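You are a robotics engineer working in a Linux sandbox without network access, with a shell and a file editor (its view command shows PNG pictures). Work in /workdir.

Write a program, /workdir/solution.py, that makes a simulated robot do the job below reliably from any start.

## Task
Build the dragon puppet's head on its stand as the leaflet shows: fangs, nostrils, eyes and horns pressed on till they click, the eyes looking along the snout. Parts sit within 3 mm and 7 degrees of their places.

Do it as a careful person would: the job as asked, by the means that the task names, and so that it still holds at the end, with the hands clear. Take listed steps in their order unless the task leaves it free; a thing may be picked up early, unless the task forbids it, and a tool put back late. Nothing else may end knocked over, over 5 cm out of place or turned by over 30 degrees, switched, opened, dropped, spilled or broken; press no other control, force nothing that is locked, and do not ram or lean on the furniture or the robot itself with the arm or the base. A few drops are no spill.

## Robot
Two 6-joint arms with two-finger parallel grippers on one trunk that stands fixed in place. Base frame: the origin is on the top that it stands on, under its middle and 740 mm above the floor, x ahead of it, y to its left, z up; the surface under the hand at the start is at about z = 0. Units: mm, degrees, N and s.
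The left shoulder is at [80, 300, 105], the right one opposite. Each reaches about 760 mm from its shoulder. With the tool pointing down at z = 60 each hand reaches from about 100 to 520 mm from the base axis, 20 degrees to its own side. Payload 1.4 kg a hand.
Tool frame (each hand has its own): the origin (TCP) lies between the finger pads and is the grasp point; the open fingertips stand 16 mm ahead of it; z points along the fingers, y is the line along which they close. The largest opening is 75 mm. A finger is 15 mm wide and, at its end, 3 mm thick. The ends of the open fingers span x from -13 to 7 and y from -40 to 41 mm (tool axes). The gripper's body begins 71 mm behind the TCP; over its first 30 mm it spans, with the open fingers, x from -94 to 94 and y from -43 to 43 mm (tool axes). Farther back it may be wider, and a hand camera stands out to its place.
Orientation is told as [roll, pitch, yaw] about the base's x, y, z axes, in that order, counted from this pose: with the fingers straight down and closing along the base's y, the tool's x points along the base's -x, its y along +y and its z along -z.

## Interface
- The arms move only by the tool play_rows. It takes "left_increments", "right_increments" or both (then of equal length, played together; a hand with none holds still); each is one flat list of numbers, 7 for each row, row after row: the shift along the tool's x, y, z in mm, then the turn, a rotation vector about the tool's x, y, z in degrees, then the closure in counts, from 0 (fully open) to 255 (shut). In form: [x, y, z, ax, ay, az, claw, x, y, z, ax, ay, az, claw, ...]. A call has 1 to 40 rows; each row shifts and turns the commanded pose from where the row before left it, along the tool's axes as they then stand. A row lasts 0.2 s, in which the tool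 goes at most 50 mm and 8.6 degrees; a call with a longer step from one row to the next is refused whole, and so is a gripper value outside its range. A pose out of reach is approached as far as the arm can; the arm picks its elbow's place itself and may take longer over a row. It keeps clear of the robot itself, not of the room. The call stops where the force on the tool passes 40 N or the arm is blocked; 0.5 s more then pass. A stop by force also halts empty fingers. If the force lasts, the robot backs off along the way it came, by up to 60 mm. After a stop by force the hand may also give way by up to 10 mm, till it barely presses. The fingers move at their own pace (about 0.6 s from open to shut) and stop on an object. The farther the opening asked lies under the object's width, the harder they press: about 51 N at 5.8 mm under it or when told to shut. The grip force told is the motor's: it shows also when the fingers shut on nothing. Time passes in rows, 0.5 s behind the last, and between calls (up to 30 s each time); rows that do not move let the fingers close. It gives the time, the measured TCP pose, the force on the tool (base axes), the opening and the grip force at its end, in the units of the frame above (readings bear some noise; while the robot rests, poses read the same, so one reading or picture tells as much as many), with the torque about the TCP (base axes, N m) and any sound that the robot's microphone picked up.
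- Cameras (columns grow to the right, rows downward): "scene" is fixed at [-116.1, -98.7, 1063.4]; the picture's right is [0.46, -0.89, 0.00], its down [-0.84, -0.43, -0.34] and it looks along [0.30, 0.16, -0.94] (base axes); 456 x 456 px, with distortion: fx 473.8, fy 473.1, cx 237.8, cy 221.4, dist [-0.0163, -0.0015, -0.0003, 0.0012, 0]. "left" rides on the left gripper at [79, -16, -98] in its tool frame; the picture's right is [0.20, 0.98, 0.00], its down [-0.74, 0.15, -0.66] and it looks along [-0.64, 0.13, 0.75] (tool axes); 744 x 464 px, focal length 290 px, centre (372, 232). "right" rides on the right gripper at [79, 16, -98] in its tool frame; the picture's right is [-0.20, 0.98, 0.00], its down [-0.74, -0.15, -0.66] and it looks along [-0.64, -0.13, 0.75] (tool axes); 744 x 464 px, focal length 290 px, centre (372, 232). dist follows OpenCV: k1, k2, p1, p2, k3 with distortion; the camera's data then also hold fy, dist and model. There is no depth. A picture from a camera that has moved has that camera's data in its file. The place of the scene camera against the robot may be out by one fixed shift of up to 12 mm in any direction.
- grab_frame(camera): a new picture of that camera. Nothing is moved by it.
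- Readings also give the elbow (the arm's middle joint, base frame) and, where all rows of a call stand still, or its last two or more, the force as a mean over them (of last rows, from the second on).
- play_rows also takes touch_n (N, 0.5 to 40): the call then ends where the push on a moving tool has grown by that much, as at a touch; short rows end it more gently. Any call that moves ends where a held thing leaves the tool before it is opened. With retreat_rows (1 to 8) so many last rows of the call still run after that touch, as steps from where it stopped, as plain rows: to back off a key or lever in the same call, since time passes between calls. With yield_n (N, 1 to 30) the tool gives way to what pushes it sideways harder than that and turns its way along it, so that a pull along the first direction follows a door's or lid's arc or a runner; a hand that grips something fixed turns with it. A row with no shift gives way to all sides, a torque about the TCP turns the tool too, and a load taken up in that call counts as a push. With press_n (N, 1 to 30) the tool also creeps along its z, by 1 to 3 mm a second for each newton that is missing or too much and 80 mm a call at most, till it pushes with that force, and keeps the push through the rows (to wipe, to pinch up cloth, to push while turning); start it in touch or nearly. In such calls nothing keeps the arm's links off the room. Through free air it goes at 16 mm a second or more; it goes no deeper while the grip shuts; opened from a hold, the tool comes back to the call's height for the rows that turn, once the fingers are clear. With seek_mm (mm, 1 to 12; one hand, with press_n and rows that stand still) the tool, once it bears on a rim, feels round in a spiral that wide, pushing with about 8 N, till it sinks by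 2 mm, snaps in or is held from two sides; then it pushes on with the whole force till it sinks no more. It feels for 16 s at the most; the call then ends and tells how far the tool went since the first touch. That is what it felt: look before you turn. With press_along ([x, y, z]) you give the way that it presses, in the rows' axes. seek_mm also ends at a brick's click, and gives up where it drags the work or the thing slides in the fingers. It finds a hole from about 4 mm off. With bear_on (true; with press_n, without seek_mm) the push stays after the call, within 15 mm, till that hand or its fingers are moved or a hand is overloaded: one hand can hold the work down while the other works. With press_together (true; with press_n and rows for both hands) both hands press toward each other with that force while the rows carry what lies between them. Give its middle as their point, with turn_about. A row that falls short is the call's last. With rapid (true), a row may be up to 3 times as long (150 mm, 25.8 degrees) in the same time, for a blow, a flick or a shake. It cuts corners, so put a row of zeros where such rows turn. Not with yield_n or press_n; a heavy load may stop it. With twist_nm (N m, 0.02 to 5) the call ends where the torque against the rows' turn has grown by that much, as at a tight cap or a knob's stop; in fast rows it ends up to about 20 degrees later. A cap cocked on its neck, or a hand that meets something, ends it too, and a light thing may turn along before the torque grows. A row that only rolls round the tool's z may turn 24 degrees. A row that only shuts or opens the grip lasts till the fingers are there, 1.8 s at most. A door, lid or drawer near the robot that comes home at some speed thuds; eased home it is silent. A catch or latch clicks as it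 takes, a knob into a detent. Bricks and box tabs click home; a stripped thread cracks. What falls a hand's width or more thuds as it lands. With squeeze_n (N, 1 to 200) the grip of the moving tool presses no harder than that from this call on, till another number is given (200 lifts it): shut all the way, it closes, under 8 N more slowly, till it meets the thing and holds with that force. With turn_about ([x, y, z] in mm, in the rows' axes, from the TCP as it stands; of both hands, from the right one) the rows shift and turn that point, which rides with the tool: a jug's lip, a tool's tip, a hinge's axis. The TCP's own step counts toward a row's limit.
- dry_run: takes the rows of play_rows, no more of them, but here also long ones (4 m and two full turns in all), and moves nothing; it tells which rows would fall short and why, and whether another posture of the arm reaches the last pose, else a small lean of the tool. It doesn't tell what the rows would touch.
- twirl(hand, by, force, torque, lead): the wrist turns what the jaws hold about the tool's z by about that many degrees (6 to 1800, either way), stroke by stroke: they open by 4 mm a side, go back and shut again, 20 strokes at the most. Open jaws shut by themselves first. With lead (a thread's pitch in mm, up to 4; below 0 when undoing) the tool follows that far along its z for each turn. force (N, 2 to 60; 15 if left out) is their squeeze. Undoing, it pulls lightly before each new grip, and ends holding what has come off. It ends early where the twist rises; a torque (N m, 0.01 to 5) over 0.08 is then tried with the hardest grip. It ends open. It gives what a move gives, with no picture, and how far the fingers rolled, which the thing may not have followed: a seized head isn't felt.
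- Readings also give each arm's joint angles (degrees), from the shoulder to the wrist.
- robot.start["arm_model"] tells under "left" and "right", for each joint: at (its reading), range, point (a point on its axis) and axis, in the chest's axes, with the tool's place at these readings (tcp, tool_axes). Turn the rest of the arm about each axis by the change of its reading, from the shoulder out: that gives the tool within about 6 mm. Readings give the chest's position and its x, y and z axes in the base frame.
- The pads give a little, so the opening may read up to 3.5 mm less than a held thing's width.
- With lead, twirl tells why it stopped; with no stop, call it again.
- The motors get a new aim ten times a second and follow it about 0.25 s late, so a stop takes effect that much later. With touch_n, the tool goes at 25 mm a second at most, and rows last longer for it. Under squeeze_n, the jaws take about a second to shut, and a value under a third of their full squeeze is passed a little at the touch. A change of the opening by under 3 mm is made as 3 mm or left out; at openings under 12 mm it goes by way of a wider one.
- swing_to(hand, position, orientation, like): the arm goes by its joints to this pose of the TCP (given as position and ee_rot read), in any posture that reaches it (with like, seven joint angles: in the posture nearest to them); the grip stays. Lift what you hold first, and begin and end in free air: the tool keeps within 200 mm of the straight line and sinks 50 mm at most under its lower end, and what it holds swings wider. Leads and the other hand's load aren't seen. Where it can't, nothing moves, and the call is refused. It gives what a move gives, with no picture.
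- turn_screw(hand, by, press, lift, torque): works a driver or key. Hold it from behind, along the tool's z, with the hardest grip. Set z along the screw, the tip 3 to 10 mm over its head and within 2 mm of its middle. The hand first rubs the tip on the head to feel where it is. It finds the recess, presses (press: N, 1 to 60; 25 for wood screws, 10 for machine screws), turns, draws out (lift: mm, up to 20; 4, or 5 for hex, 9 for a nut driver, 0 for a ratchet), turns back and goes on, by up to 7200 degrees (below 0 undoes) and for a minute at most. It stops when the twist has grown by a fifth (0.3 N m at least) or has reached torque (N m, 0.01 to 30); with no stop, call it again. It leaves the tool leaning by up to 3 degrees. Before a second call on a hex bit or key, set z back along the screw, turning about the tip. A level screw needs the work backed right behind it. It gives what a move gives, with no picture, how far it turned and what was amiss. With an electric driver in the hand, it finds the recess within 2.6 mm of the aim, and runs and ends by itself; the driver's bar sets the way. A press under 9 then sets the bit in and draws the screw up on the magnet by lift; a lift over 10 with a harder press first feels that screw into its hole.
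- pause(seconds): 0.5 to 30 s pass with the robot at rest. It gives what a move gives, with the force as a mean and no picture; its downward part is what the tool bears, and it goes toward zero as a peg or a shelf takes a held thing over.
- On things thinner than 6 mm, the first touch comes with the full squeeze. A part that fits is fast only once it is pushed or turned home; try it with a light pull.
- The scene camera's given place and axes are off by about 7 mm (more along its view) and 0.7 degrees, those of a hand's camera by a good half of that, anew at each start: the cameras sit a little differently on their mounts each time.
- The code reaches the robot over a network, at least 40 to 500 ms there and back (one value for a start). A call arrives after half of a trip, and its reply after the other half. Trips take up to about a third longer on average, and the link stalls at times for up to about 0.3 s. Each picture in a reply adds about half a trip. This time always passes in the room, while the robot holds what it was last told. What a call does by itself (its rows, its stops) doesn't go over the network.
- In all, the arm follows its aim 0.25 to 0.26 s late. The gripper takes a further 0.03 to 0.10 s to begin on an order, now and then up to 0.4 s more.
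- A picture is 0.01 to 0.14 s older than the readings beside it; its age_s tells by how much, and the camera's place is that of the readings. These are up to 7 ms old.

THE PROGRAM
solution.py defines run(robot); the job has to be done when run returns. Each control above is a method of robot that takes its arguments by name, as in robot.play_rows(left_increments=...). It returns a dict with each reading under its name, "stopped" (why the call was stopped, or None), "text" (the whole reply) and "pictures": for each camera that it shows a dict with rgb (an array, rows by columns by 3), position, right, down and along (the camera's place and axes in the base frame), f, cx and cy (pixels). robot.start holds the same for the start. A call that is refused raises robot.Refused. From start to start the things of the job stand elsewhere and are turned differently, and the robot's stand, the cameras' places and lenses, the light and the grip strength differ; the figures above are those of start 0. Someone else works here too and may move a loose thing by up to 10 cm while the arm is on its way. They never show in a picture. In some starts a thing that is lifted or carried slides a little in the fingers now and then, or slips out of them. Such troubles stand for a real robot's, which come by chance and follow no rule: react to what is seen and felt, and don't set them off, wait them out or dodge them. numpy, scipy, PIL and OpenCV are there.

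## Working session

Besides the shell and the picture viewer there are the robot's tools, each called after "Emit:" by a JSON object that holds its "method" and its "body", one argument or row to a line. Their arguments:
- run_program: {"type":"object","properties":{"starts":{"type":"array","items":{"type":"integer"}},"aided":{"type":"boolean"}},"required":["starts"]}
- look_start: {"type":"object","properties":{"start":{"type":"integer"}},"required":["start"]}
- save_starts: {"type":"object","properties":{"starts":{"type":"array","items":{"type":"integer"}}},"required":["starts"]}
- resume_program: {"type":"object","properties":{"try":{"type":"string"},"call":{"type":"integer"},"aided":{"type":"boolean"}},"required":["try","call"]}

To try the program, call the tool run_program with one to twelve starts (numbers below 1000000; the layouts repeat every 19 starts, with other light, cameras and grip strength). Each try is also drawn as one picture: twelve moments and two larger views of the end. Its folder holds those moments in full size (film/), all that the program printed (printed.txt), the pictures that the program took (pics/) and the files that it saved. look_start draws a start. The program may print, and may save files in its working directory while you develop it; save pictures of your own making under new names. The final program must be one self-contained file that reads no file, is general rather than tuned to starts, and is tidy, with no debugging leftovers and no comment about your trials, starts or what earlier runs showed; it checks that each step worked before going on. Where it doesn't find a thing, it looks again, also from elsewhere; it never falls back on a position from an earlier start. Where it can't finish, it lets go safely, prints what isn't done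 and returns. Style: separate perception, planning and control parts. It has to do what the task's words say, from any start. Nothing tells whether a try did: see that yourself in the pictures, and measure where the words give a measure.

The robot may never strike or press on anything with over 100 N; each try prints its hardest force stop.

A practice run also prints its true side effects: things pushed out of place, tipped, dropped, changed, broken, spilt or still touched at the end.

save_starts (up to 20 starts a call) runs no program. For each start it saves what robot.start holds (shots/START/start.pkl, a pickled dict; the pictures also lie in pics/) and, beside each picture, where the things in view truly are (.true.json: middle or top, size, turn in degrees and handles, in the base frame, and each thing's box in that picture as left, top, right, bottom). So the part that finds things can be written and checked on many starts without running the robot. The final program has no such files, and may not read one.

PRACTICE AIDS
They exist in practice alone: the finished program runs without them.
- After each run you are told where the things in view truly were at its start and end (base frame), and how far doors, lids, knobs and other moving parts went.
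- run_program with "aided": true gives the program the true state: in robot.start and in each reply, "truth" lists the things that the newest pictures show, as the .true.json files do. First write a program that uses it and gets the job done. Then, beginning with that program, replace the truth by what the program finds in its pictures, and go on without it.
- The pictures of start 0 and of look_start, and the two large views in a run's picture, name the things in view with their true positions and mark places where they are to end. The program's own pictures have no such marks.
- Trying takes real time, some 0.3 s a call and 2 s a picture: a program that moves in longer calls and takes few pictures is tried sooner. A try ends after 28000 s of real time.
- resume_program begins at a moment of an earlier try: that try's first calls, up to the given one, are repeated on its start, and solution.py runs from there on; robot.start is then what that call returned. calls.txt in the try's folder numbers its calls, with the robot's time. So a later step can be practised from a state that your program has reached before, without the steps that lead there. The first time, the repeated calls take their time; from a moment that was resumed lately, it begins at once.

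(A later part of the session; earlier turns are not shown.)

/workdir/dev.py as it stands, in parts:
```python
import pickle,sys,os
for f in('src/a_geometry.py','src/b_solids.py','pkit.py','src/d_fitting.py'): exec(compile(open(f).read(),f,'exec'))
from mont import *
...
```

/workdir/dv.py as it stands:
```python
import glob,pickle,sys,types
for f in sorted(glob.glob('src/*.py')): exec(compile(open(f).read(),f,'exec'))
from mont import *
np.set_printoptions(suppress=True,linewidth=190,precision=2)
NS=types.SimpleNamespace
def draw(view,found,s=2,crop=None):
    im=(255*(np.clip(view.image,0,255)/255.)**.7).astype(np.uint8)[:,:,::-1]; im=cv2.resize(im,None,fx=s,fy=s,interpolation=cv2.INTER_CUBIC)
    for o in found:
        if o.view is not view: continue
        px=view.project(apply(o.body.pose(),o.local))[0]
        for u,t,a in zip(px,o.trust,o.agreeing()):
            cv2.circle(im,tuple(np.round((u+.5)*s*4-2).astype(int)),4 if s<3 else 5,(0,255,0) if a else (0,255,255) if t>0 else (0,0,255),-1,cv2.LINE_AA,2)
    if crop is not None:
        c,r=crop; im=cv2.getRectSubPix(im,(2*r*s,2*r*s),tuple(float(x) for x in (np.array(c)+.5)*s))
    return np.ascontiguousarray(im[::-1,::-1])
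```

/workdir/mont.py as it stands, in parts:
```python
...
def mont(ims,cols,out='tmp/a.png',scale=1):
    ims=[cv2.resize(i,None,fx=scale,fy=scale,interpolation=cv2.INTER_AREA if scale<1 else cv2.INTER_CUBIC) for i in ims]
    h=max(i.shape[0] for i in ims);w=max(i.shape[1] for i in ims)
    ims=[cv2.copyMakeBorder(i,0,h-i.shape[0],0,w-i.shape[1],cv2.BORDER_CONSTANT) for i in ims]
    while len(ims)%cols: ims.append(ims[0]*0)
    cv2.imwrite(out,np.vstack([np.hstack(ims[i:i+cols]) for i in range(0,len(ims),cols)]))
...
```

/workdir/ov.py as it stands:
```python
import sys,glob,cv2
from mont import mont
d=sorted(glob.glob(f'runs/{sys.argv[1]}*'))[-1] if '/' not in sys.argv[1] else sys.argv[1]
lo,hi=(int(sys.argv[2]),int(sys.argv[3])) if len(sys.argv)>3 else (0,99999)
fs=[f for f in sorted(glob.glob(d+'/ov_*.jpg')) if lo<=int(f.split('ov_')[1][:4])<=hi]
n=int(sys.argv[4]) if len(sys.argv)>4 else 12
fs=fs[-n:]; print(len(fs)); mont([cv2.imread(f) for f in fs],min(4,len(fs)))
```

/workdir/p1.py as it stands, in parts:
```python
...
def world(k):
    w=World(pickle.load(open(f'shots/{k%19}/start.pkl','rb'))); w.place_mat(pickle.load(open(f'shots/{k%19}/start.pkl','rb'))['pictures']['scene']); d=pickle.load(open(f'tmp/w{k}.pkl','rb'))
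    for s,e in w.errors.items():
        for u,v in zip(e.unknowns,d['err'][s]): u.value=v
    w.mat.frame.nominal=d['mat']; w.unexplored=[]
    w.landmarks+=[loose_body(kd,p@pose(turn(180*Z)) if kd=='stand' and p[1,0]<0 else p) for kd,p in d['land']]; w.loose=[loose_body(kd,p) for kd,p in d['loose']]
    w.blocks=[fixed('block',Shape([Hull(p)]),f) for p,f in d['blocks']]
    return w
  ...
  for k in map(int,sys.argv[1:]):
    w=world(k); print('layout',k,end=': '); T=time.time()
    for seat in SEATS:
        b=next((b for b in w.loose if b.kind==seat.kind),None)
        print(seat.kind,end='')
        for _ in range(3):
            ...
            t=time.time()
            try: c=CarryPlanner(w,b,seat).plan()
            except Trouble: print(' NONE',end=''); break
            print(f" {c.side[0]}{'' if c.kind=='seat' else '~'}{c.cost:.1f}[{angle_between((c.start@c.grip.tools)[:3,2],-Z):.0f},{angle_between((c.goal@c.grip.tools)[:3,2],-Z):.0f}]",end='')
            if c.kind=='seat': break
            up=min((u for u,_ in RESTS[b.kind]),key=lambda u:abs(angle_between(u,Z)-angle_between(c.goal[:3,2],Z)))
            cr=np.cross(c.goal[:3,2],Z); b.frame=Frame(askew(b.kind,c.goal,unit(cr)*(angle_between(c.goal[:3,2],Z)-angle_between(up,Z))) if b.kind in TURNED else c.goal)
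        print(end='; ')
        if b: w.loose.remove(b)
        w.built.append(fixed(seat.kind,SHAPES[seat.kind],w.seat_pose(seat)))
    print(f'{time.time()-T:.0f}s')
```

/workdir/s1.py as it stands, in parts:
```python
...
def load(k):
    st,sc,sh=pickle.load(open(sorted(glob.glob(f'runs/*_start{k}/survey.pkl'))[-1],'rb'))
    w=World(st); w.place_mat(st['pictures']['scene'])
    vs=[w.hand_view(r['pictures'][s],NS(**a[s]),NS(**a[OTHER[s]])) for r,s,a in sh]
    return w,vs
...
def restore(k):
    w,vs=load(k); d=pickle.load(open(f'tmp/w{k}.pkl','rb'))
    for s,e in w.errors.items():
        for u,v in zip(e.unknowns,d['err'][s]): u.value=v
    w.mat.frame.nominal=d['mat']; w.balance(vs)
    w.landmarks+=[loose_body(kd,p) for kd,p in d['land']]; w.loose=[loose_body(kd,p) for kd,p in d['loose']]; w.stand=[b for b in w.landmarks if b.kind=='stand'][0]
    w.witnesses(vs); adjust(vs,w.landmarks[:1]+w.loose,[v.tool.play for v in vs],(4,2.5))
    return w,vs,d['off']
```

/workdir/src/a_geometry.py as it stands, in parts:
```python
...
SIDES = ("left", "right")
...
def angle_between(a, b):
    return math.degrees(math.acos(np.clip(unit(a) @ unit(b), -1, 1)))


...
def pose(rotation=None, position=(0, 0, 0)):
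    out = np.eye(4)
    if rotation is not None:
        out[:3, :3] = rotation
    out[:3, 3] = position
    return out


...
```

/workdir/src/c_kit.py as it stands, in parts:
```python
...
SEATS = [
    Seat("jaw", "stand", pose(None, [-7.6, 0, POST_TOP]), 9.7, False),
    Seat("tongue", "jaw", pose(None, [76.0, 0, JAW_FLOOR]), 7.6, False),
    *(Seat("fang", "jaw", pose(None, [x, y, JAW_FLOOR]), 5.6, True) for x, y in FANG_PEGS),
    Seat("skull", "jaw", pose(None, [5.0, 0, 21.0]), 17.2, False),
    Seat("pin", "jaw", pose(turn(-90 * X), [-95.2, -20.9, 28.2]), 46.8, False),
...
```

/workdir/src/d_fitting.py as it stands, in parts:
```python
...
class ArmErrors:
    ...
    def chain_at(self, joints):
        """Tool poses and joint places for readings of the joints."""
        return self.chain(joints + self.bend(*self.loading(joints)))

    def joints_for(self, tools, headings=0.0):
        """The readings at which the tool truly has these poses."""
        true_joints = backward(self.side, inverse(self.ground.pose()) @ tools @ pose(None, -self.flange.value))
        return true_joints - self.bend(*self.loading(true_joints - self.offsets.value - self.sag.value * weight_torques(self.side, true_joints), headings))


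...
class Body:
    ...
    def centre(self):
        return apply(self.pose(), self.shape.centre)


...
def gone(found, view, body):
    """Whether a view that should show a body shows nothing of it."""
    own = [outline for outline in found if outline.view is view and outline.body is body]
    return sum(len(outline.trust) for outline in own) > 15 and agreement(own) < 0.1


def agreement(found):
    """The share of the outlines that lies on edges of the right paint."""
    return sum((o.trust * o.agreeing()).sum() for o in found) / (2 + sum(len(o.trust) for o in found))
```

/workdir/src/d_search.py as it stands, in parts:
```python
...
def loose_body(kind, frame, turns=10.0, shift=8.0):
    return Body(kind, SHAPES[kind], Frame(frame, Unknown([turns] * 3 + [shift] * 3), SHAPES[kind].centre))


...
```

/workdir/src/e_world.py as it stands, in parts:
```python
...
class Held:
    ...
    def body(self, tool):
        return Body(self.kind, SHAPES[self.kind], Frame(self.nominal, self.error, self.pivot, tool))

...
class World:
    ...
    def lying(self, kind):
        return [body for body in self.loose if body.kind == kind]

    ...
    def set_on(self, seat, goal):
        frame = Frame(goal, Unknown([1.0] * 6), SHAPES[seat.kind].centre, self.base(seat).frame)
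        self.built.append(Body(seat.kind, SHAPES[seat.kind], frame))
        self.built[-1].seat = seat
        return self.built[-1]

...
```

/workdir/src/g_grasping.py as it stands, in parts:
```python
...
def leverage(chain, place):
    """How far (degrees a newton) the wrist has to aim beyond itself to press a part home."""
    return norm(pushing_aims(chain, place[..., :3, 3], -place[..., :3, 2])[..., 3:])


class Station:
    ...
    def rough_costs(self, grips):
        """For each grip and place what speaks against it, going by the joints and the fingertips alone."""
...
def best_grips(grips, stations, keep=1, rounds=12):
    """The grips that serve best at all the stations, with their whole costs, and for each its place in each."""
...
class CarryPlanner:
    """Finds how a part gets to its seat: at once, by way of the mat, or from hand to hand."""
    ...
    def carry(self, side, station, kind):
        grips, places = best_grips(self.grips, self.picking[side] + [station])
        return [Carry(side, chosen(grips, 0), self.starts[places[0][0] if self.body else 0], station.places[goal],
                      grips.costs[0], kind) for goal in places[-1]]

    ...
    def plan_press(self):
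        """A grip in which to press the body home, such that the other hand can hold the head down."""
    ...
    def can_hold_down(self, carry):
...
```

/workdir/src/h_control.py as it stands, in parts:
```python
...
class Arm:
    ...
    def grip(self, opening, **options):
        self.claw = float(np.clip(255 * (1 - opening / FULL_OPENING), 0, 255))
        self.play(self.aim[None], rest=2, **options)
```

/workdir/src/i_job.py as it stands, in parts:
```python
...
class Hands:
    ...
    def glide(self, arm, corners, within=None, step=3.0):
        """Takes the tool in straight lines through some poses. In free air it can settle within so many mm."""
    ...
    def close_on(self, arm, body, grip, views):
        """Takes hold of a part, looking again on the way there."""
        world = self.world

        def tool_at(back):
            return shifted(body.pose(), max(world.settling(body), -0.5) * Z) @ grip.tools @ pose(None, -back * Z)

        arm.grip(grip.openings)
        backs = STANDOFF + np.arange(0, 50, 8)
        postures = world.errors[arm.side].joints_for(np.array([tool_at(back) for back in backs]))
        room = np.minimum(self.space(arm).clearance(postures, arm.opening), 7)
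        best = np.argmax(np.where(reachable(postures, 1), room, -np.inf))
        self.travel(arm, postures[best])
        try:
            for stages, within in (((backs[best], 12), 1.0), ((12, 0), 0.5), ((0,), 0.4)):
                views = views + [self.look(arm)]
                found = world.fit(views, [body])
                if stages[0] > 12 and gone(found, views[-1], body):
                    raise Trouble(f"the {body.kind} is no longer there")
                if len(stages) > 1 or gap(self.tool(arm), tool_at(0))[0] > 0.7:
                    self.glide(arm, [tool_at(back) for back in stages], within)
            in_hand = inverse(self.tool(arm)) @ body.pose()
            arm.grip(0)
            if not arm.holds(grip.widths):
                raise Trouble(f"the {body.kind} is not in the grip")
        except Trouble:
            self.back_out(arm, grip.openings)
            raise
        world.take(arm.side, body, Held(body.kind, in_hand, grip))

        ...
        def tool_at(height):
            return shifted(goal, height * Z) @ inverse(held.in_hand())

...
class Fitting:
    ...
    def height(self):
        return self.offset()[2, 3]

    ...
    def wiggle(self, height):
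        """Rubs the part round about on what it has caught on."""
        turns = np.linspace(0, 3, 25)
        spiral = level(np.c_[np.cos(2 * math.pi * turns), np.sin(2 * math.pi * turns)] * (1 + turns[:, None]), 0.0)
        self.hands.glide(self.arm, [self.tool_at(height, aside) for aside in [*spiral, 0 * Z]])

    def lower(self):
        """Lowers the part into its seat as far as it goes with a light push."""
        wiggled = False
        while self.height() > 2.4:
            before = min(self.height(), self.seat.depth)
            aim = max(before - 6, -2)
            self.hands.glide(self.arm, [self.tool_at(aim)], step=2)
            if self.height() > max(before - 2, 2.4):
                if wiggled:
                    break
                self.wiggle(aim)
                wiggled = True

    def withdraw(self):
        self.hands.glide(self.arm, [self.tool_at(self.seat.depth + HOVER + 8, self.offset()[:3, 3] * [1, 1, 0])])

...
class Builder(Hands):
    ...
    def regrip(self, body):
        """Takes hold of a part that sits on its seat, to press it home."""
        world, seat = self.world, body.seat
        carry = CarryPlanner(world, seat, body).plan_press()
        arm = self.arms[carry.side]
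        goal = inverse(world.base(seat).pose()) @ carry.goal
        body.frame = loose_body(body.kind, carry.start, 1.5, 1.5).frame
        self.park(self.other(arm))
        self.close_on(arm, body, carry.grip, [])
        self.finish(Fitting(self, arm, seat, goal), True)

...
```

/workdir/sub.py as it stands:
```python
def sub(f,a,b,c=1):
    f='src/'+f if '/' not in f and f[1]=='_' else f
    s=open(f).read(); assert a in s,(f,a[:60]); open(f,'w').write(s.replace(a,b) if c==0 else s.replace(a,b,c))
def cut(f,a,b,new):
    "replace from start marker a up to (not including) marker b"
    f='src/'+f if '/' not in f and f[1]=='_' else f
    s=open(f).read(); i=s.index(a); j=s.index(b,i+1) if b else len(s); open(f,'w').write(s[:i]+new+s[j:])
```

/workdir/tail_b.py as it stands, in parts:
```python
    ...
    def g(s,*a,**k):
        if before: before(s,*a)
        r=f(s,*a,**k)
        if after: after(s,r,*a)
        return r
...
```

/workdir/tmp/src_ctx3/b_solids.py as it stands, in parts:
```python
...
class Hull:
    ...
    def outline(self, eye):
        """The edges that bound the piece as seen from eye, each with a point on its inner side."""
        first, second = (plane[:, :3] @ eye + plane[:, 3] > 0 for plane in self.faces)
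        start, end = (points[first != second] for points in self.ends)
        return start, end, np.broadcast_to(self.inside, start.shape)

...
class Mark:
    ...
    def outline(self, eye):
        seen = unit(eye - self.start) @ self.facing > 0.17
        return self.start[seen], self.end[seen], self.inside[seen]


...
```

Emit:
{"method": "resume_program", "body": {
  "try": "023_start0",
  "call": 566
}}

```text
start 0: the program ran to its end; ended at 2874 s after 662 calls; force stops 0; side effects: none; picture: runs/024_start0/film.png
truly, at the start (base frame, mm): lower jaw middle [345.0, 372.0, 28.0], turned -90.0 degrees; red tongue middle [198.0, 429.0, 14.0], turned -120.0 degrees; dragon skull middle [440.0, 379.0, 44.0], turned -90.0 degrees; yellow locking pin middle [328.0, -61.0, 15.0], turned -108.0 degrees; orange snout crest middle [410.0, -145.0, 31.0], turned -90.0 degrees; red neck frill middle [465.0, -195.0, 48.0], turned -90.0 degrees; purple ear middle [410.0, -220.0, 36.0], turned -90.0 degrees; purple ear middle [410.0, -270.0, 36.0], turned -90.0 degrees; white fang middle [298.0, 338.0, 15.0], turned -34.0 degrees; white fang middle [217.0, 43.0, 15.0], turned 46.0 degrees; white fang middle [208.0, 295.0, 15.0], turned -4.0 degrees; lime nostril middle [151.0, -183.0, 6.0], turned 71.0 degrees; round eye middle [358.0, -363.0, 13.0], turned 84.0 degrees; yellow horn middle [295.0, -100.0, 15.0], turned 65.0 degrees; lime nostril middle [328.0, -162.0, 15.0], turned 37.0 degrees; round eye middle [338.0, -268.0, 22.0], turned -21.0 degrees
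truly, at the end (base frame, mm): lower jaw middle [370.0, 87.0, 83.0], turned -90.0 degrees; dragon skull middle [371.0, 91.0, 117.0], turned -90.0 degrees; yellow locking pin middle [318.0, 18.0, 24.0], turned -111.0 degrees; orange snout crest middle [371.0, 153.0, 133.0], turned -90.0 degrees; red neck frill middle [371.0, -20.0, 168.0], turned -180.0 degrees; purple ear middle [352.0, 17.0, 156.0], turned -90.0 degrees; purple ear middle [388.0, 17.0, 156.0], turned -90.0 degrees; lime nostril middle [384.0, 197.0, 130.0], turned 144.0 degrees; round eye middle [356.0, 91.0, 155.0], turned -90.0 degrees; yellow horn middle [388.0, 52.0, 168.0], turned 85.0 degrees; lime nostril middle [359.0, 197.0, 130.0], turned 63.0 degrees; round eye middle [386.0, 91.0, 155.0], turned -91.0 degrees; yellow horn middle [354.0, 52.0, 168.0], turned -147.0 degrees; head stand middle [371.0, 95.0, 42.0], turned -90.0 degrees; blue felt board middle [350.0, 95.0, 15.0], turned -90.0 degrees; dragon leaflet middle [630.0, 95.0, 133.0], turned -90.0 degrees
sed [-0.4 -0.2  0.6] [ 0.6  0.2 -0.2] F [ 2. -3.  0.] ['snap']
     l6@169.0 l12@167.9 l17@167.2 l22@165.6 l4@169.3
CHECK eye 0.31 [ 0.2 -0.1  0.5] [-0.  -0.5 -0.3] [-0.1 -0.3  0.1 -0.1 -0.2 -0.2]
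REVIEW ear71/1.0
[946] ear right seat 0.3 lean 27 27 at [ 407. -261.   11.]
[990]   aligned [ 0.2 -0.7 10.9] [ 0.1 -0.   0.1] F [-0. -0. -1.] 
[992]   lowered [-0.4 -0.8 -1.2] [-0.3 -0.2  0.1] F [2. 1. 1.] 
CHECK ear 0.78 [-1.2 -0.   0.3] [-0.1 -0.1 -0.8] [ 0.1 -0.2  0.2 -0.3 -0.7  0.3]
REVIEW ear88/1.0
[1004] ear right seat 0.3 lean 22 22 at [ 407. -211.   12.]
[1032]   aligned [-0.2 -0.4 10. ] [-0.1  0.3 -0. ] F [0. 0. 0.] 
[1034]   lowered [-0.2 -0.6 -0.9] [-0.   0.1  0. ] F [1. 2. 0.] 
CHECK ear 0.84 [-0.2 -0.2  0.8] [-0.  -0.5 -1.2] [ 0.1 -0.3  0.2 -0.7 -0.8 -0.5]
REVIEW horn73/-0.1
[1045] horn left mat 5.3 lean 45 36 at [ 307. -114.   18.]
REVIEW horn33/1.0 pin13/-1.0 horn80/1.0
[1077] horn left seat 1.3 lean 17 17 at [243. 486.   9.]
[1115]   aligned [-0.7  0.2  9.5] [-0.1 -0.   0. ] F [-1.  2. -2.] 
[1116]   lowered [0.2 0.3 1.6] [ 0.1  0.1 -0. ] F [ 2. -1.  1.] 
[1120]   pressed [-0.1  1.1  0.2] [-0.1  0.5 -0.1] F [-1.  2. -3.] ['snap']
     l5@165.5 l13@164.5 l18@162.5 l3@165.8
CHECK horn 0.5 [-0.2  0.8  0.1] [ 0.4 -0.2 -0.4] [ 0.  -0.3  0.1 -0.6 -0.9 -0.8]
REVIEW horn76/-0.1
[1132] horn right seat 1.5 lean 15 83 at [ 219. -209.   19.]
[1150]   aligned [ 0.2 -0.2  9.1] [ 0.2  0.2 -0.1] F [-0.  2. -0.] 
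[1152]   wiggled [0.3 0.8 1.5] [ 0.5 -0.2  0.1] F [-0.  2. -0.] 
[1152]   lowered [0.3 0.8 1.5] [ 0.5 -0.2  0.1] F [-0.  2. -0.] 
CHECK horn 0.71 [-0.5  0.3  0.4] [ 0.4 -0.   1.4] [ 0.2 -0.4  0.1 -1.2  0.2 -0.9]
[1156] horn left seat 3.8 lean 40 40 at [349.  59. 143.]
[1174]   pressed [ 1.6  0.8 -0.3] [-0.1 -0.4 -0.1] F [0. 1. 0.] ['snap']
     l7@166.8 l13@165.3 l15@163.3 l1@167.5
CHECK horn 0.67 [-0.7 -0.7  0.8] [ 0.4 -0.8 -0.8] [ 0.2 -0.1 -0.4 -0.6  0.7 -0.9]
REVIEW frill74/1.0
[1185] frill right seat 2.6 lean 23 22 at [ 461. -186.   11.]
[1208]   aligned [-0.4  0.4 11.5] [-0.5 -0.2  0.1] F [-2. -1. -2.] 
[1210]   wiggled [-1.1  2.6  9.2] [ 1.  -0.3  0.3] F [1. 1. 3.] 
[1211]   lowered [-0.7  2.2  8.8] [ 0.9 -0.4  0.1] F [1. 1. 4.] 
frill: the frill does not go in
[1212] frill right seat 0.4 lean 22 22 at [363. -10. 143.]
[1222]   aligned [ 0.6  0.2 11.4] [-0.  -0.2  0.2] F [-1. -0.  0.] 
[1224]   lowered [ 0.6  0.2 -0.6] [ 0.3 -0.1  0. ] F [0. 2. 2.] 
CHECK frill 0.67 [-0.1 -0.4  0.1] [ 0.2 -0.3 -0.8] [ 0.  -0.3 -0.2 -0.1  0.5 -0.4]
cpu 55 calls 1228
```

```bash
cd /workdir; head -62 runs/024_start0/printed.txt | cut -c1-150
```

```text
REVIEW crest77/1.0
[575] crest right seat 3.0 lean 36 36 at [ 406. -137.   11.]
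[614]   aligned [-0.5 -0.6 11.4] [0.  0.1 0.1] F [-1. -1. -1.] 
[615]   lowered [ 0.4 -0.3  2.4] [-0.1 -0.1 -0.3] F [-0.  0. -0.] 
CHECK crest 0.66 [ 0.1  0.3 -0.1] [ 0.7  0.5 -0.1] [ 0.2 -0.2  0.3 -0.7 -1.7 -0.1]
REVIEW nostril87/1.0
[626] nostril left seat 2.5 lean 8 7 at [ 328. -154.   10.]
nostril: the nostril is not in the grip
REVIEW nostril3/1.0
nostril: the nostril is not where it was
REVIEW nostril53/1.0 nostril60/1.0
[660] nostril left seat 2.2 lean 27 29 at [ 150. -179.   -1.]
[694]   aligned [ 0.4 -0.4  9.4] [-0.5  0.   0.2] F [ 0. -0. -0.] 
[695]   lowered [ 0.1 -0.2  1.4] [-0.1  0.2 -0.1] F [ 0. -0.  1.] 
[711]   pressed [-1.  -0.6  0.7] [-0.4 -0.8 -0.2] F [ 0. -1. -0.] ['snap']
     r13@166.1 l7@147.6 l11@145.4 l0@150.4 r2@170.3
CHECK nostril 0.56 [-1.1  1.5 -0.3] [-0.3 -0.2  0.8] [-0.1 -0.2 -0.  -0.5 -0.3 -1. ]
REVIEW nostril86/1.0
[742] nostril left seat 2.2 lean 1 1 at [367. -89.  10.]
[767]   aligned [-0.2 -0.1  9.5] [0.  0.2 0.1] F [-1.  0. -1.] 
[769]   lowered [-0.4  0.5  1.3] [ 0.3  0.1 -0. ] F [ 0. -1.  0.] 
[784]   pressed [2.1 1.1 2.9] [-0.4 -1.8 -0.2] F [ 1. -0. -1.] ['snap']
     r12@167.1 l5@147.1 l9@146.2 l14@144.1 l1@151.2 r2@172.3
CHECK nostril 0.77 [ 1.   0.9 -0.4] [-0.4  0.3  0.2] [-0.1 -0.4  0.2 -0.7 -0.9 -0.5]
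REVIEW eye52/1.0 eye51/1.0 fang18/1.0
[796] eye right seat 0.6 lean 48 49 at [ 335. -261.    8.]
[837]   aligned [-0.   0.6 10.6] [-0.2 -0.2  0.5] F [ 0. -2. -1.] 
[838]   lowered [-0.2 -0.6  1.1] [-0.2  0.  -0.4] F [ 0. -2. -1.] 
CHECK eye 0.39 [ 0.4  1.2 -0.7] [0.5 0.1 1.3] [ 0.3 -0.3 -0.2 -0.2  0.6 -0.8]
[842] eye left seat 0.5 lean 13 13 at [380.  99. 143.]
eye: the eye is no longer there
[848] eye left seat 0.4 lean 11 11 at [380.  99. 143.]
[864]   pressed [ 1.6 -1.2  0.6] [ 0.  -0.9 -0. ] F [ 1. -1. -0.] ['snap']
     l6@166.4 l12@165.6 l17@164.6 l21@162.8 l1@166.8
CHECK eye 0.32 [ 0.4 -0.3 -0.4] [0.9 0.9 1.6] [ 0.1 -0.1  0.1  0.4 -1.  -0.7]
REVIEW eye38/1.0 eye27/0.5? fang16/1.0
[876] eye right seat 1.2 lean 23 24 at [ 357. -355.   -0.]
[910]   aligned [-0.2  0.4 10.4] [ 0.1 -0.8  0.4] F [-1. -0. -1.] 
[911]   lowered [ 0.4 -1.   1.8] [-0.3  0.1  0.3] F [-0.  1.  1.] 
CHECK eye 0.4 [ 0.2 -0.5 -0. ] [-0.2  0.   1.8] [ 0.2 -0.2  0.   0.4 -0.3 -0.2]
[915] eye left seat 0.4 lean 11 11 at [351.  99. 143.]
[935]   pressed [-0.4 -0.2  0.6] [ 0.6  0.2 -0.2] F [ 2. -3.  0.] ['snap']
     l6@169.0 l12@167.9 l17@167.2 l22@165.6 l4@169.3
CHECK eye 0.31 [ 0.2 -0.1  0.5] [-0.  -0.5 -0.3] [-0.1 -0.3  0.1 -0.1 -0.2 -0.2]
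REVIEW ear71/1.0
[946] ear right seat 0.3 lean 27 27 at [ 407. -261.   11.]
[990]   aligned [ 0.2 -0.7 10.9] [ 0.1 -0.   0.1] F [-0. -0. -1.] 
[992]   lowered [-0.4 -0.8 -1.2] [-0.3 -0.2  0.1] F [2. 1. 1.] 
CHECK ear 0.78 [-1.2 -0.   0.3] [-0.1 -0.1 -0.8] [ 0.1 -0.2  0.2 -0.3 -0.7  0.3]
REVIEW ear88/1.0
[1004] ear right seat 0.3 lean 22 22 at [ 407. -211.   12.]
[1032]   aligned [-0.2 -0.4 10. ] [-0.1  0.3 -0. ] F [0. 0. 0.] 
[1034]   lowered [-0.2 -0.6 -0.9] [-0.   0.1  0. ] F [1. 2. 0.] 
CHECK ear 0.84 [-0.2 -0.2  0.8] [-0.  -0.5 -1.2] [ 0.1 -0.3  0.2 -0.7 -0.8 -0.5]
REVIEW horn73/-0.1
[1045] horn left mat 5.3 lean 45 36 at [ 307. -114.   18.]
REVIEW horn33/1.0 pin13/-1.0 horn80/1.0
[1077] horn left seat 1.3 lean 17 17 at [243. 486.   9.]
[1115]   aligned [-0.7  0.2  9.5] [-0.1 -0.   0. ] F [-1.  2. -2.] 
[1116]   lowered [0.2 0.3 1.6] [ 0.1  0.1 -0. ] F [ 2. -1.  1.] 
[1120]   pressed [-0.1  1.1  0.2] [-0.1  0.5 -0.1] F [-1.  2. -3.] ['snap']
     l5@165.5 l13@164.5 l18@162.5 l3@165.8
```

View /workdir/runs/024_start0/film.png

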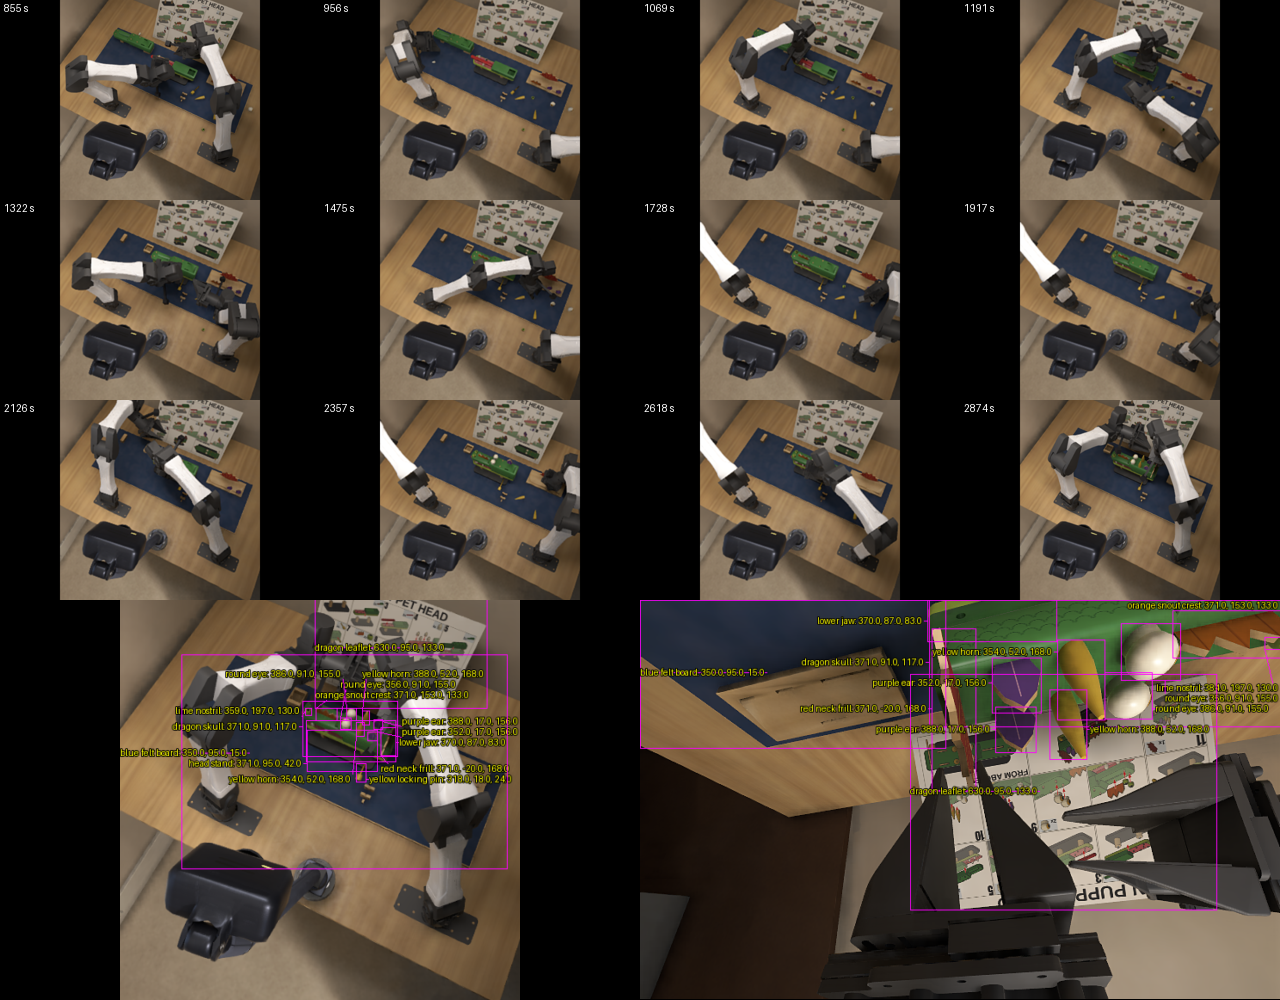

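```bash
cd /workdir && ls runs/024_start0/film; cat mont.py | head -12; python3 - <<'EOF'
import cv2,glob
from mont import mont
fs=sorted(glob.glob('runs/024_start0/film/*'))[4:]
ims=[]
for f in fs:
    im=cv2.imread(f); c=im[110:230,190:310]; c=cv2.resize(c,(320,320),interpolation=cv2.INTER_CUBIC); cv2.putText(c,f.split('_')[-1][:-4],(3,14),0,.5,(255,255,255),1); ims.append(c)
print(im.shape); mont(ims,4)
EOF
grep -n "" runs/024_start0/calls.txt | sed -n '566p;620p;700p;790p;870p;940p;1000p;1100p;1200p'
```

```text
00_855s.png
01_956s.png
02_1069s.png
03_1191s.png
04_1322s.png
05_1475s.png
06_1728s.png
07_1917s.png
08_2126s.png
09_2357s.png
10_2618s.png
11_2874s.png
import sys,pickle,cv2,numpy as np
def mont(ims,cols,out='tmp/a.png',scale=1):
    ims=[cv2.resize(i,None,fx=scale,fy=scale,interpolation=cv2.INTER_AREA if scale<1 else cv2.INTER_CUBIC) for i in ims]
    h=max(i.shape[0] for i in ims);w=max(i.shape[1] for i in ims)
    ims=[cv2.copyMakeBorder(i,0,h-i.shape[0],0,w-i.shape[1],cv2.BORDER_CONSTANT) for i in ims]
    while len(ims)%cols: ims.append(ims[0]*0)
    cv2.imwrite(out,np.vstack([np.hstack(ims[i:i+cols]) for i in range(0,len(ims),cols)]))
def up(rgb,g=1.0,label=None):
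    im=np.ascontiguousarray(rgb[::-1,::-1,::-1])
    if g!=1: im=(255*(im/255.)**g).astype(np.uint8)
    if label is not None: cv2.putText(im,str(label),(5,25),0,0.8,(255,255,255),2)
    return im
(400, 640, 3)
566:566 1322.7 s grab_frame
620:620 1445.0 s play_rows
700:700 1641.0 s play_rows
790:790 1882.5 s play_rows
870:870 2050.9 s play_rows
940:940 2197.5 s play_rows
1000:1000 2322.5 s play_rows
1100:1100 2574.9 s play_rows
1200:1200 2817.2 s play_rows
```

View /workdir/tmp/a.png

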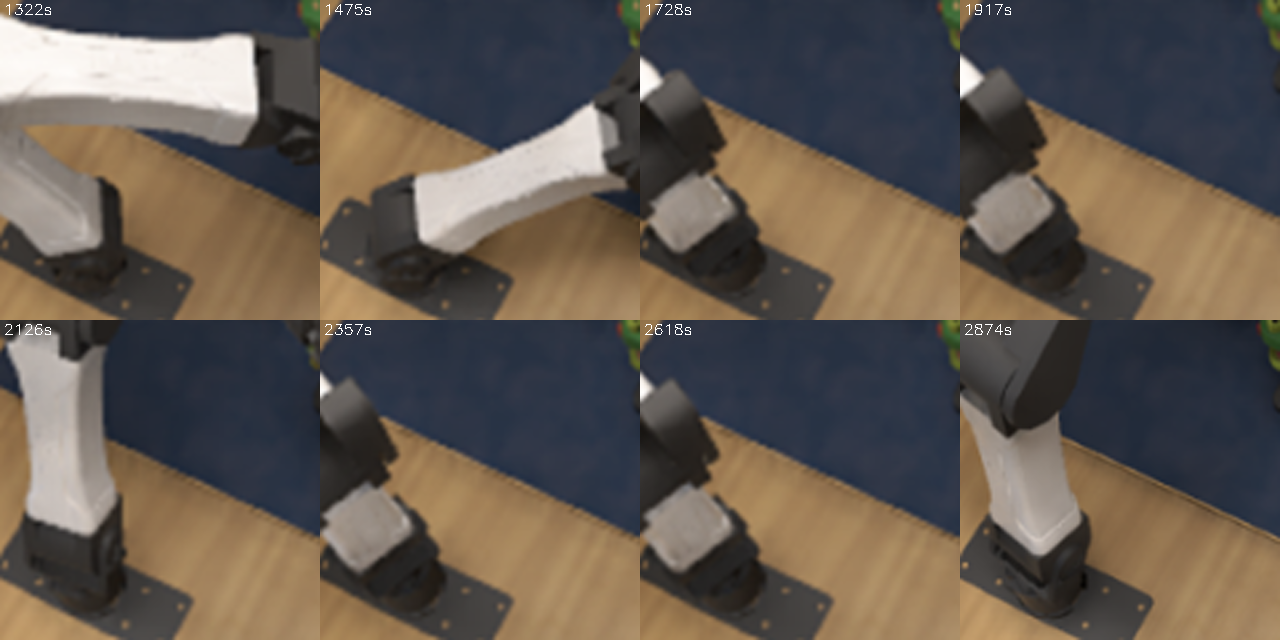

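```bash
cd /workdir && python3 - <<'EOF'
import cv2,glob
from mont import mont
fs=sorted(glob.glob('runs/024_start0/film/*'))[4:]
ims=[]
for f in fs:
    im=cv2.imread(f); c=im[110:210,320:420]; c=cv2.resize(c,(320,320),interpolation=cv2.INTER_CUBIC); cv2.putText(c,f.split('_')[-1][:-4],(3,14),0,.5,(255,255,255),1); ims.append(c)
mont(ims,4)
EOF
```

```text
(no output)
```

View /workdir/tmp/a.png

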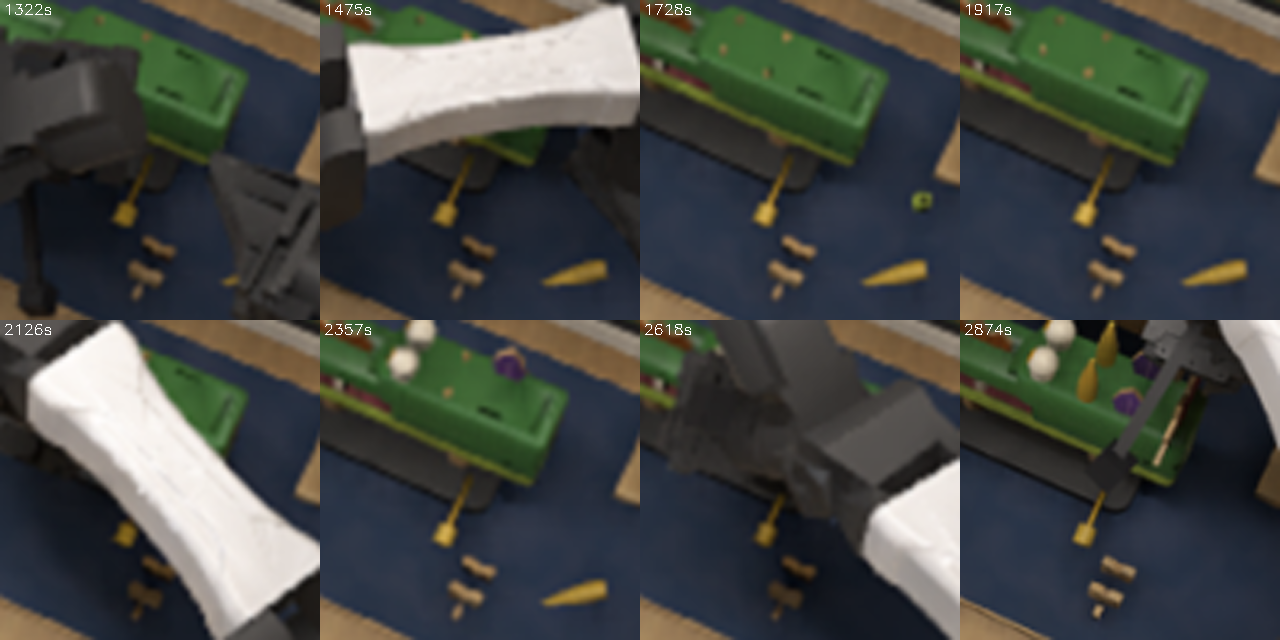

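```bash
cd /workdir; df -h . | tail -1; du -sh runs runs/024_start0; free -m | head -2; python3 ov.py 024 620 650 8
```

```text
/dev/vda        252G  2.5G   79G   4% /
998M	runs
               total        used        free      shared  buff/cache   available
Mem:            3984         328        3638          13         239        3656
6
```

View /workdir/tmp/a.png

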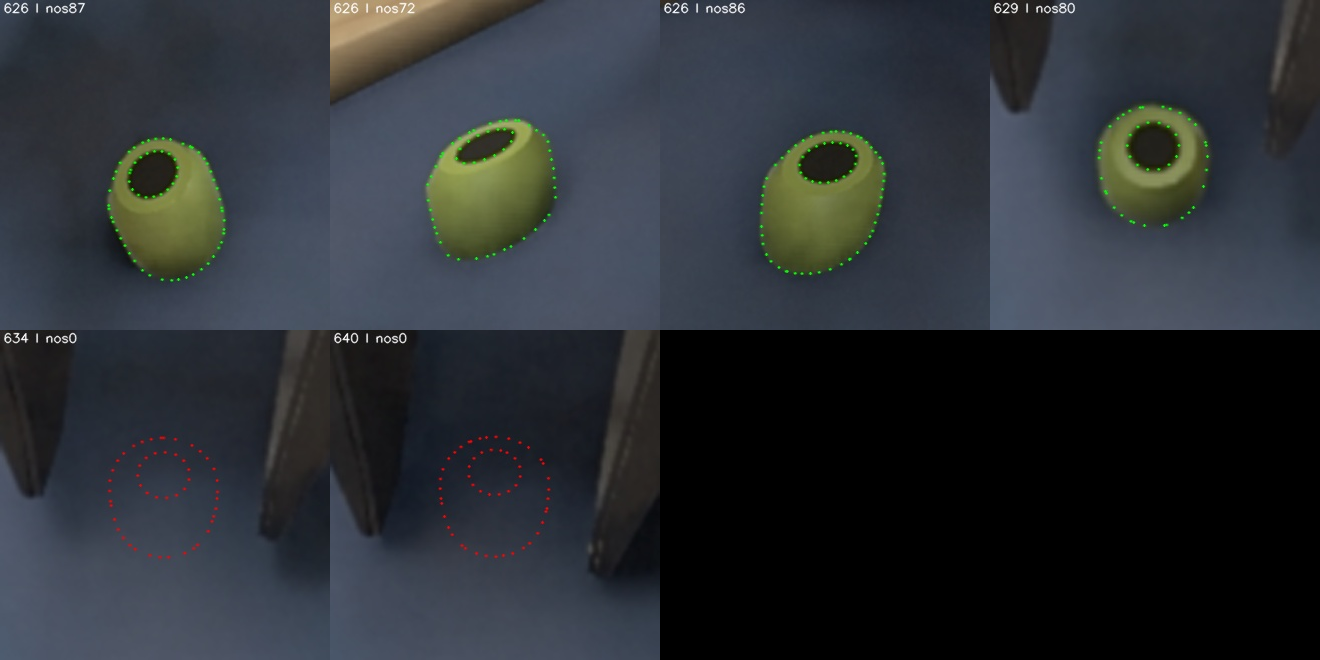

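```bash
cd /workdir; ls -l --time-style=full-iso runs/023_start0/ck_37* runs/023_start0/ck_566* runs/024_start0/ck_566* runs/024_start0/ck_1228* runs/024_start0/film.png | awk '{print $5,$7,$9}'; ls runs/024_start0/pics | wc -l; cat > e1.py <<'EOF'
from sub import *
sub('i_job.py','if stages[0] > 12 and gone(found, views[-1], body):','if not body.seat and gone(found, views[-1], body):')
cut('i_job.py','        wiggled = False\n        while self.height()','    def withdraw','''        wiggled = False
        while True:
            before = min(self.height(), self.seat.depth)
            aim = before - 6 if before > 7.5 else -2
            self.hands.glide(self.arm, [self.tool_at(aim)], step=2)
            caught = self.height() > max(before - 2, 3.2)
            if wiggled if caught else aim == -2:
                return
            if caught:
                self.wiggle(aim)
                wiggled = True

''')
sub('d_fitting.py','sum(len(outline.trust) for outline in own) > 15 and agreement(own) < 0.1','sum(len(outline.trust) for outline in own) > 15 and agreement(own) < 0.04')
sub('i_job.py','''        body.frame = loose_body(body.kind, carry.start, 1.5, 1.5).frame
''','''        body.frame = loose_body(body.kind, carry.start, 1.0, 1.5).frame
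''')
EOF
python3 e1.py; grep -n "wiggled if caught" src/i_job.py
```

```text
18808 15:02:34.813509956 runs/023_start0/ck_371_s5.bin
17998 15:11:32.657532642 runs/023_start0/ck_566_end.bin
15458 15:45:32.745618689 runs/024_start0/ck_1228_end.bin
18008 15:21:39.681558245 runs/024_start0/ck_566_s8.bin
1242139 00:00:00.000000000 runs/024_start0/film.png
396
217:            if wiggled if caught else aim == -2:
```

```bash
cd /workdir; export OMP_NUM_THREADS=1 OPENBLAS_NUM_THREADS=1; python3 - <<'EOF'
from sub import *
sub('./p1.py','CarryPlanner(w,b,seat)','CarryPlanner(w,seat,b)')
sub('./p1.py','''    w.blocks=[''','''    w.stand=[b for b in w.landmarks if b.kind=='stand'][0]
    w.blocks=[''')
sub('./p1.py',"print('layout',k,end=': ')","print('layout',k,'y',round(w.stand.centre()[1]),end=': ')")
sub('./p1.py',"print(seat.kind,end='')","print(seat.kind[:3],end='')")
sub('./p1.py','''print(' NONE',end='')''','''print(' NONE',b.centre().round(),b.pose()[:3,2].round(1),end='')''')
sub('./p1.py','''{c.cost:.1f}[{angle_between((c.start@c.grip.tools)[:3,2],-Z):.0f},{angle_between((c.goal@c.grip.tools)[:3,2],-Z):.0f}]"''','''{c.cost:.0f}"''')
sub('./p1.py','''            if c.kind=='seat': break
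''','''            if c.kind=='seat':
                if seat.clicks and leverage(w.errors[c.side].chain_at(w.errors[c.side].joints_for(c.goal@c.grip.tools)),c.goal)>.55 or not CarryPlanner(w,seat,b).can_hold_down(c):
                    w.loose.remove(b); b=w.set_on(seat,seat.pose)
                    try: c=CarryPlanner(w,seat,b).plan_press(); print(f"+{c.side[0]}{c.cost:.0f}",end='')
                    except Trouble: print('+NOPRESS',end='')
                    w.built.remove(b); w.loose.append(b)
                break
''')
EOF
(python3 p1.py 1 2 3 7 8 9 > tmp/o1 2>&1 &); timeout 560 python3 p1.py 5 0 10 13 16 17 > tmp/o2 2>&1; sleep 20; cat tmp/o1 tmp/o2
```

```text
layout 1 y -7: jaw l0; ton l5; fan r~6 l2; fan NONE [229. 193.  16.] [-0.9  0.3  0. ]; fan r4+l3; fan l3+l3; sku l4; pin l2; cre r1; nos r3+l2; nos l3+l2; eye r1; eye r0; ear r0+NOPRESS; ear r0+NOPRESS; hor NONE [ 371. -463.    6.] [-1.   0.2 -0.1]; hor r1+r4; fri r2+NOPRESS; 24s
layout 2 y 198: jaw l0; ton l3; fan l~5 l2; fan l~5 l2; fan r~5 l4+l3; fan NONE [181. 443.   7.] [-0.5  0.9 -0.1]; sku l1; pin r3; cre NONE [406. -42.  30.] [-0.  0.  1.]; nos l2; nos l2; eye NONE [ 210. -282.   13.] [ 0.2  0.3 -0.9]; eye; ear l0+NOPRESS; ear l0+NOPRESS; hor NONE [ 379. -153.   16.] [-0.2 -1.  -0.1]; hor l2+r4; fri NONE [462. -91.  46.] [-0.  0.  1.]; 13s
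layout 3 y 99: jaw l0; ton l3; fan NONE [281. 298.  16.] [-0.9  0.4  0. ]; fan l~5 l2; fan NONE [255.  16.  16.] [0.7 0.7 0. ]; fan r4+l3; sku l1; pin r~3 r1; cre r2; nos l2+l2; nos l5+l2; eye l0; eye r~2 l0; ear r0+NOPRESS; ear r0+NOPRESS; hor r~3 l1; hor l2+r4; fri r3+NOPRESS; 21s
layout 7 y 98: jaw l0; ton l4; fan l2; fan l~5 l2; fan l4+l3; fan; sku l1; pin r2; cre r2; nos l3; nos r4+l2; eye l0; eye; ear r0+NOPRESS; ear r0+NOPRESS; hor r~4 l1+l2; hor r~3 r2+r4; fri r3+NOPRESS; 18s
layout 8 y -52: jaw l0; ton l~5 l4; fan l3; fan l~5 l2; fan l4+r3; fan l4+l3; sku l2; pin r~3 r~3 l2; cre r1; nos r3+l2; nos r3+l3; eye r0; eye r3; ear r0+NOPRESS; ear r0+NOPRESS; hor r~3 l1+r2; hor r1+r4; fri r2+NOPRESS; 19s
layout 9 y 85: jaw l0; ton l4; fan l~5 l2; fan l~6 l2; fan l~5 l4+l3; fan l4+l3; sku l2; pin r1; cre r1; nos l3+l2; nos l2; eye r~2 l0; eye r~2 l0; ear r0+NOPRESS; ear r0+NOPRESS; hor r~3 l1; hor r2+r4; fri r3+NOPRESS; 18s
layout 5 y 88: jaw l0; ton l3; fan l~6 l3; fan r~5 l3; fan l~4 l3+l3; fan l~4 l3+l3; sku NONE [513. 312.  33.] [ 1.   0.  -0.3]; pin r2; cre r2; nos l3; nos l3; eye r~2 r0; eye; ear r0+NOPRESS; ear r0+NOPRESS; hor NONE [ 179. -210.   12.] [-0.9 -0.  -0.4]; hor r2+r4; fri r3+NOPRESS; 26s
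layout 0 y 102: jaw l0; ton l4; fan l~5 l2; fan l~4 l2; fan l3+l3; fan l3; sku l1; pin r2; cre r2; nos l3; nos l3; eye r1; eye r3+l1; ear r0+NOPRESS; ear r0+NOPRESS; hor r~3 l1; hor r2+r4; fri r3+NOPRESS; 18s
layout 10 y -5: jaw l0; ton l4; fan NONE [395. 364.  16.] [-0.1 -1.   0.1]; fan r~5 l2; fan NONE [517. 254.   7.] [ 0.3 -1.   0.1]; fan NONE [189. 271.   7.] [-0.9 -0.5 -0. ]; sku l1; pin NONE [ 281. -141.   16.] [-1.  -0.2  0.1]; cre r1; nos r2+l2; nos r3+l2; eye r0; eye r1; ear r0+NOPRESS; ear r0+NOPRESS; hor r~4 l1; hor r1+r4; fri r2+NOPRESS; 17s
layout 13 y 90: jaw l0; ton l3; fan NONE [281. -59.  16.] [0.2 1.  0. ]; fan NONE [276. 311.  16.] [-0.9 -0.3  0. ]; fan l~4 l3+l3; fan l3+l3; sku l1; pin r2; cre r2; nos l3; nos l3; eye r0+l1; eye l1+l1; ear r0+NOPRESS; ear r0+NOPRESS; hor r~3 l1; hor r1+r4; fri r3+NOPRESS; 16s
layout 16 y 185: jaw l0; ton l3; fan l~5 l2; fan l~6 l2; fan l3+l3; fan l~5 l4+l3; sku l1; pin r2; cre NONE [423. -55.  30.] [-0. -0.  1.]; nos l3; nos l2; eye l0; eye; ear l0+NOPRESS; ear l0+NOPRESS; hor NONE [331. -40.  16.] [ 0.8  0.6 -0.1]; hor r~4 l3+r4; fri NONE [ 478. -105.   46.] [ 0. -0.  1.]; 14s
layout 17 y 88: jaw l0; ton l3; fan l2; fan l~5 l2; fan l3+l3; fan l3+l3; sku l2; pin l2; cre r2; nos l3; nos NONE [ 200. -104.    9.] [-0.6  0.8  0. ]; eye r0; eye r3+l1; ear r0+NOPRESS; ear r0+NOPRESS; hor r~3 l1; hor r2+r4; fri r3+NOPRESS; 15s
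```

```bash
cd /workdir && export OMP_NUM_THREADS=1 OPENBLAS_NUM_THREADS=1; cat > x3.py <<'EOF'
from p1 import *
for k,i in ((16,8),(16,17),(2,8),(16,15)):
    w=world(k)
    for s in SEATS[:i]:
        b=w.lying(s.kind); b and w.loose.remove(b[0]); w.set_on(s,s.pose)
    seat=SEATS[i]; b=w.lying(seat.kind)[0]; p=CarryPlanner(w,seat,b); print(k,seat.kind,b.centre().round(),len(p.grips.costs))
    for s in SIDES:
        for name,st in (('pick',p.picking[s][0]),('seat',p.seating[s])):
            r=np.isfinite(st.rough_costs(p.grips)).any(1); g,_=best_grips(p.grips,[st],300,40)
            a=np.degrees(np.arctan2(g.tools[:,0,2],-g.tools[:,2,2]))*np.sign(g.tools[:,0,0]*g.tools[:,2,2]*-1-g.tools[:,2,0]*-g.tools[:,0,2])
            print('  ',s,name,r.sum(),len(a),np.percentile(a,[0,10,50,90,100]).round() if len(a) else '')
EOF
python3 x3.py; python3 - <<'EOF'
import json,glob
for k in range(19):
    T={}
    for f in glob.glob(f'/workdir/shots/{k}/pics/*.true.json'):
        for t in json.load(open(f))['things']: T[t['name']]=t
    print(k,round([t for n,t in T.items() if 'crest' in n][0]['centre'][1]+240),end='; ')
print(T['dragon skull'])
EOF
```

```text
16 crest [423. -55.  30.] 9207
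   left pick 758 222 [0. 0. 0. 0. 0.]
   left seat 1136 300 [-33. -20.   3.  30.  40.]
   right pick 1453 300 [-35. -28. -10.   4.  22.]
   right seat 206 0 
16 frill [ 478. -105.   46.] 2669
   left pick 0 0 
   left seat 25 15 [-29. -27. -22. -19. -19.]
   right pick 84 50 [-29. -22. -11.   5.  12.]
   right seat 2 0 
2 crest [406. -42.  30.] 9207
   left pick 768 226 [0. 0. 0. 0. 0.]
   left seat 1122 300 [-29. -18.   4.  30.  39.]
   right pick 1323 300 [-40. -29. -12.   0.   4.]
   right seat 212 0 
16 horn [331. -40.  16.] 1670
   left pick 437 240 [-143. -125.   94.  123.  132.]
   left seat 450 28 [-45. -40. -36. -11.  -9.]
   right pick 124 108 [-146. -134. -113.  -90.  -87.]
   right seat 345 2 [-49. -49. -47. -45. -45.]
0 95; 1 -5; 2 195; 3 95; 4 195; 5 95; 6 95; 7 95; 8 -55; 9 95; 10 -5; 11 95; 12 45; 13 95; 14 -5; 15 -105; 16 195; 17 95; 18 95; {'name': 'dragon skull', 'centre': [440.0, 379.0, 44.0], 'size': [248.0, 56.0, 64.0], 'yaw': -90.0, 'tilt': 0, 'foot_top_z': [12.0, 76.0], 'box': [297, 157, 647, 280]}
```

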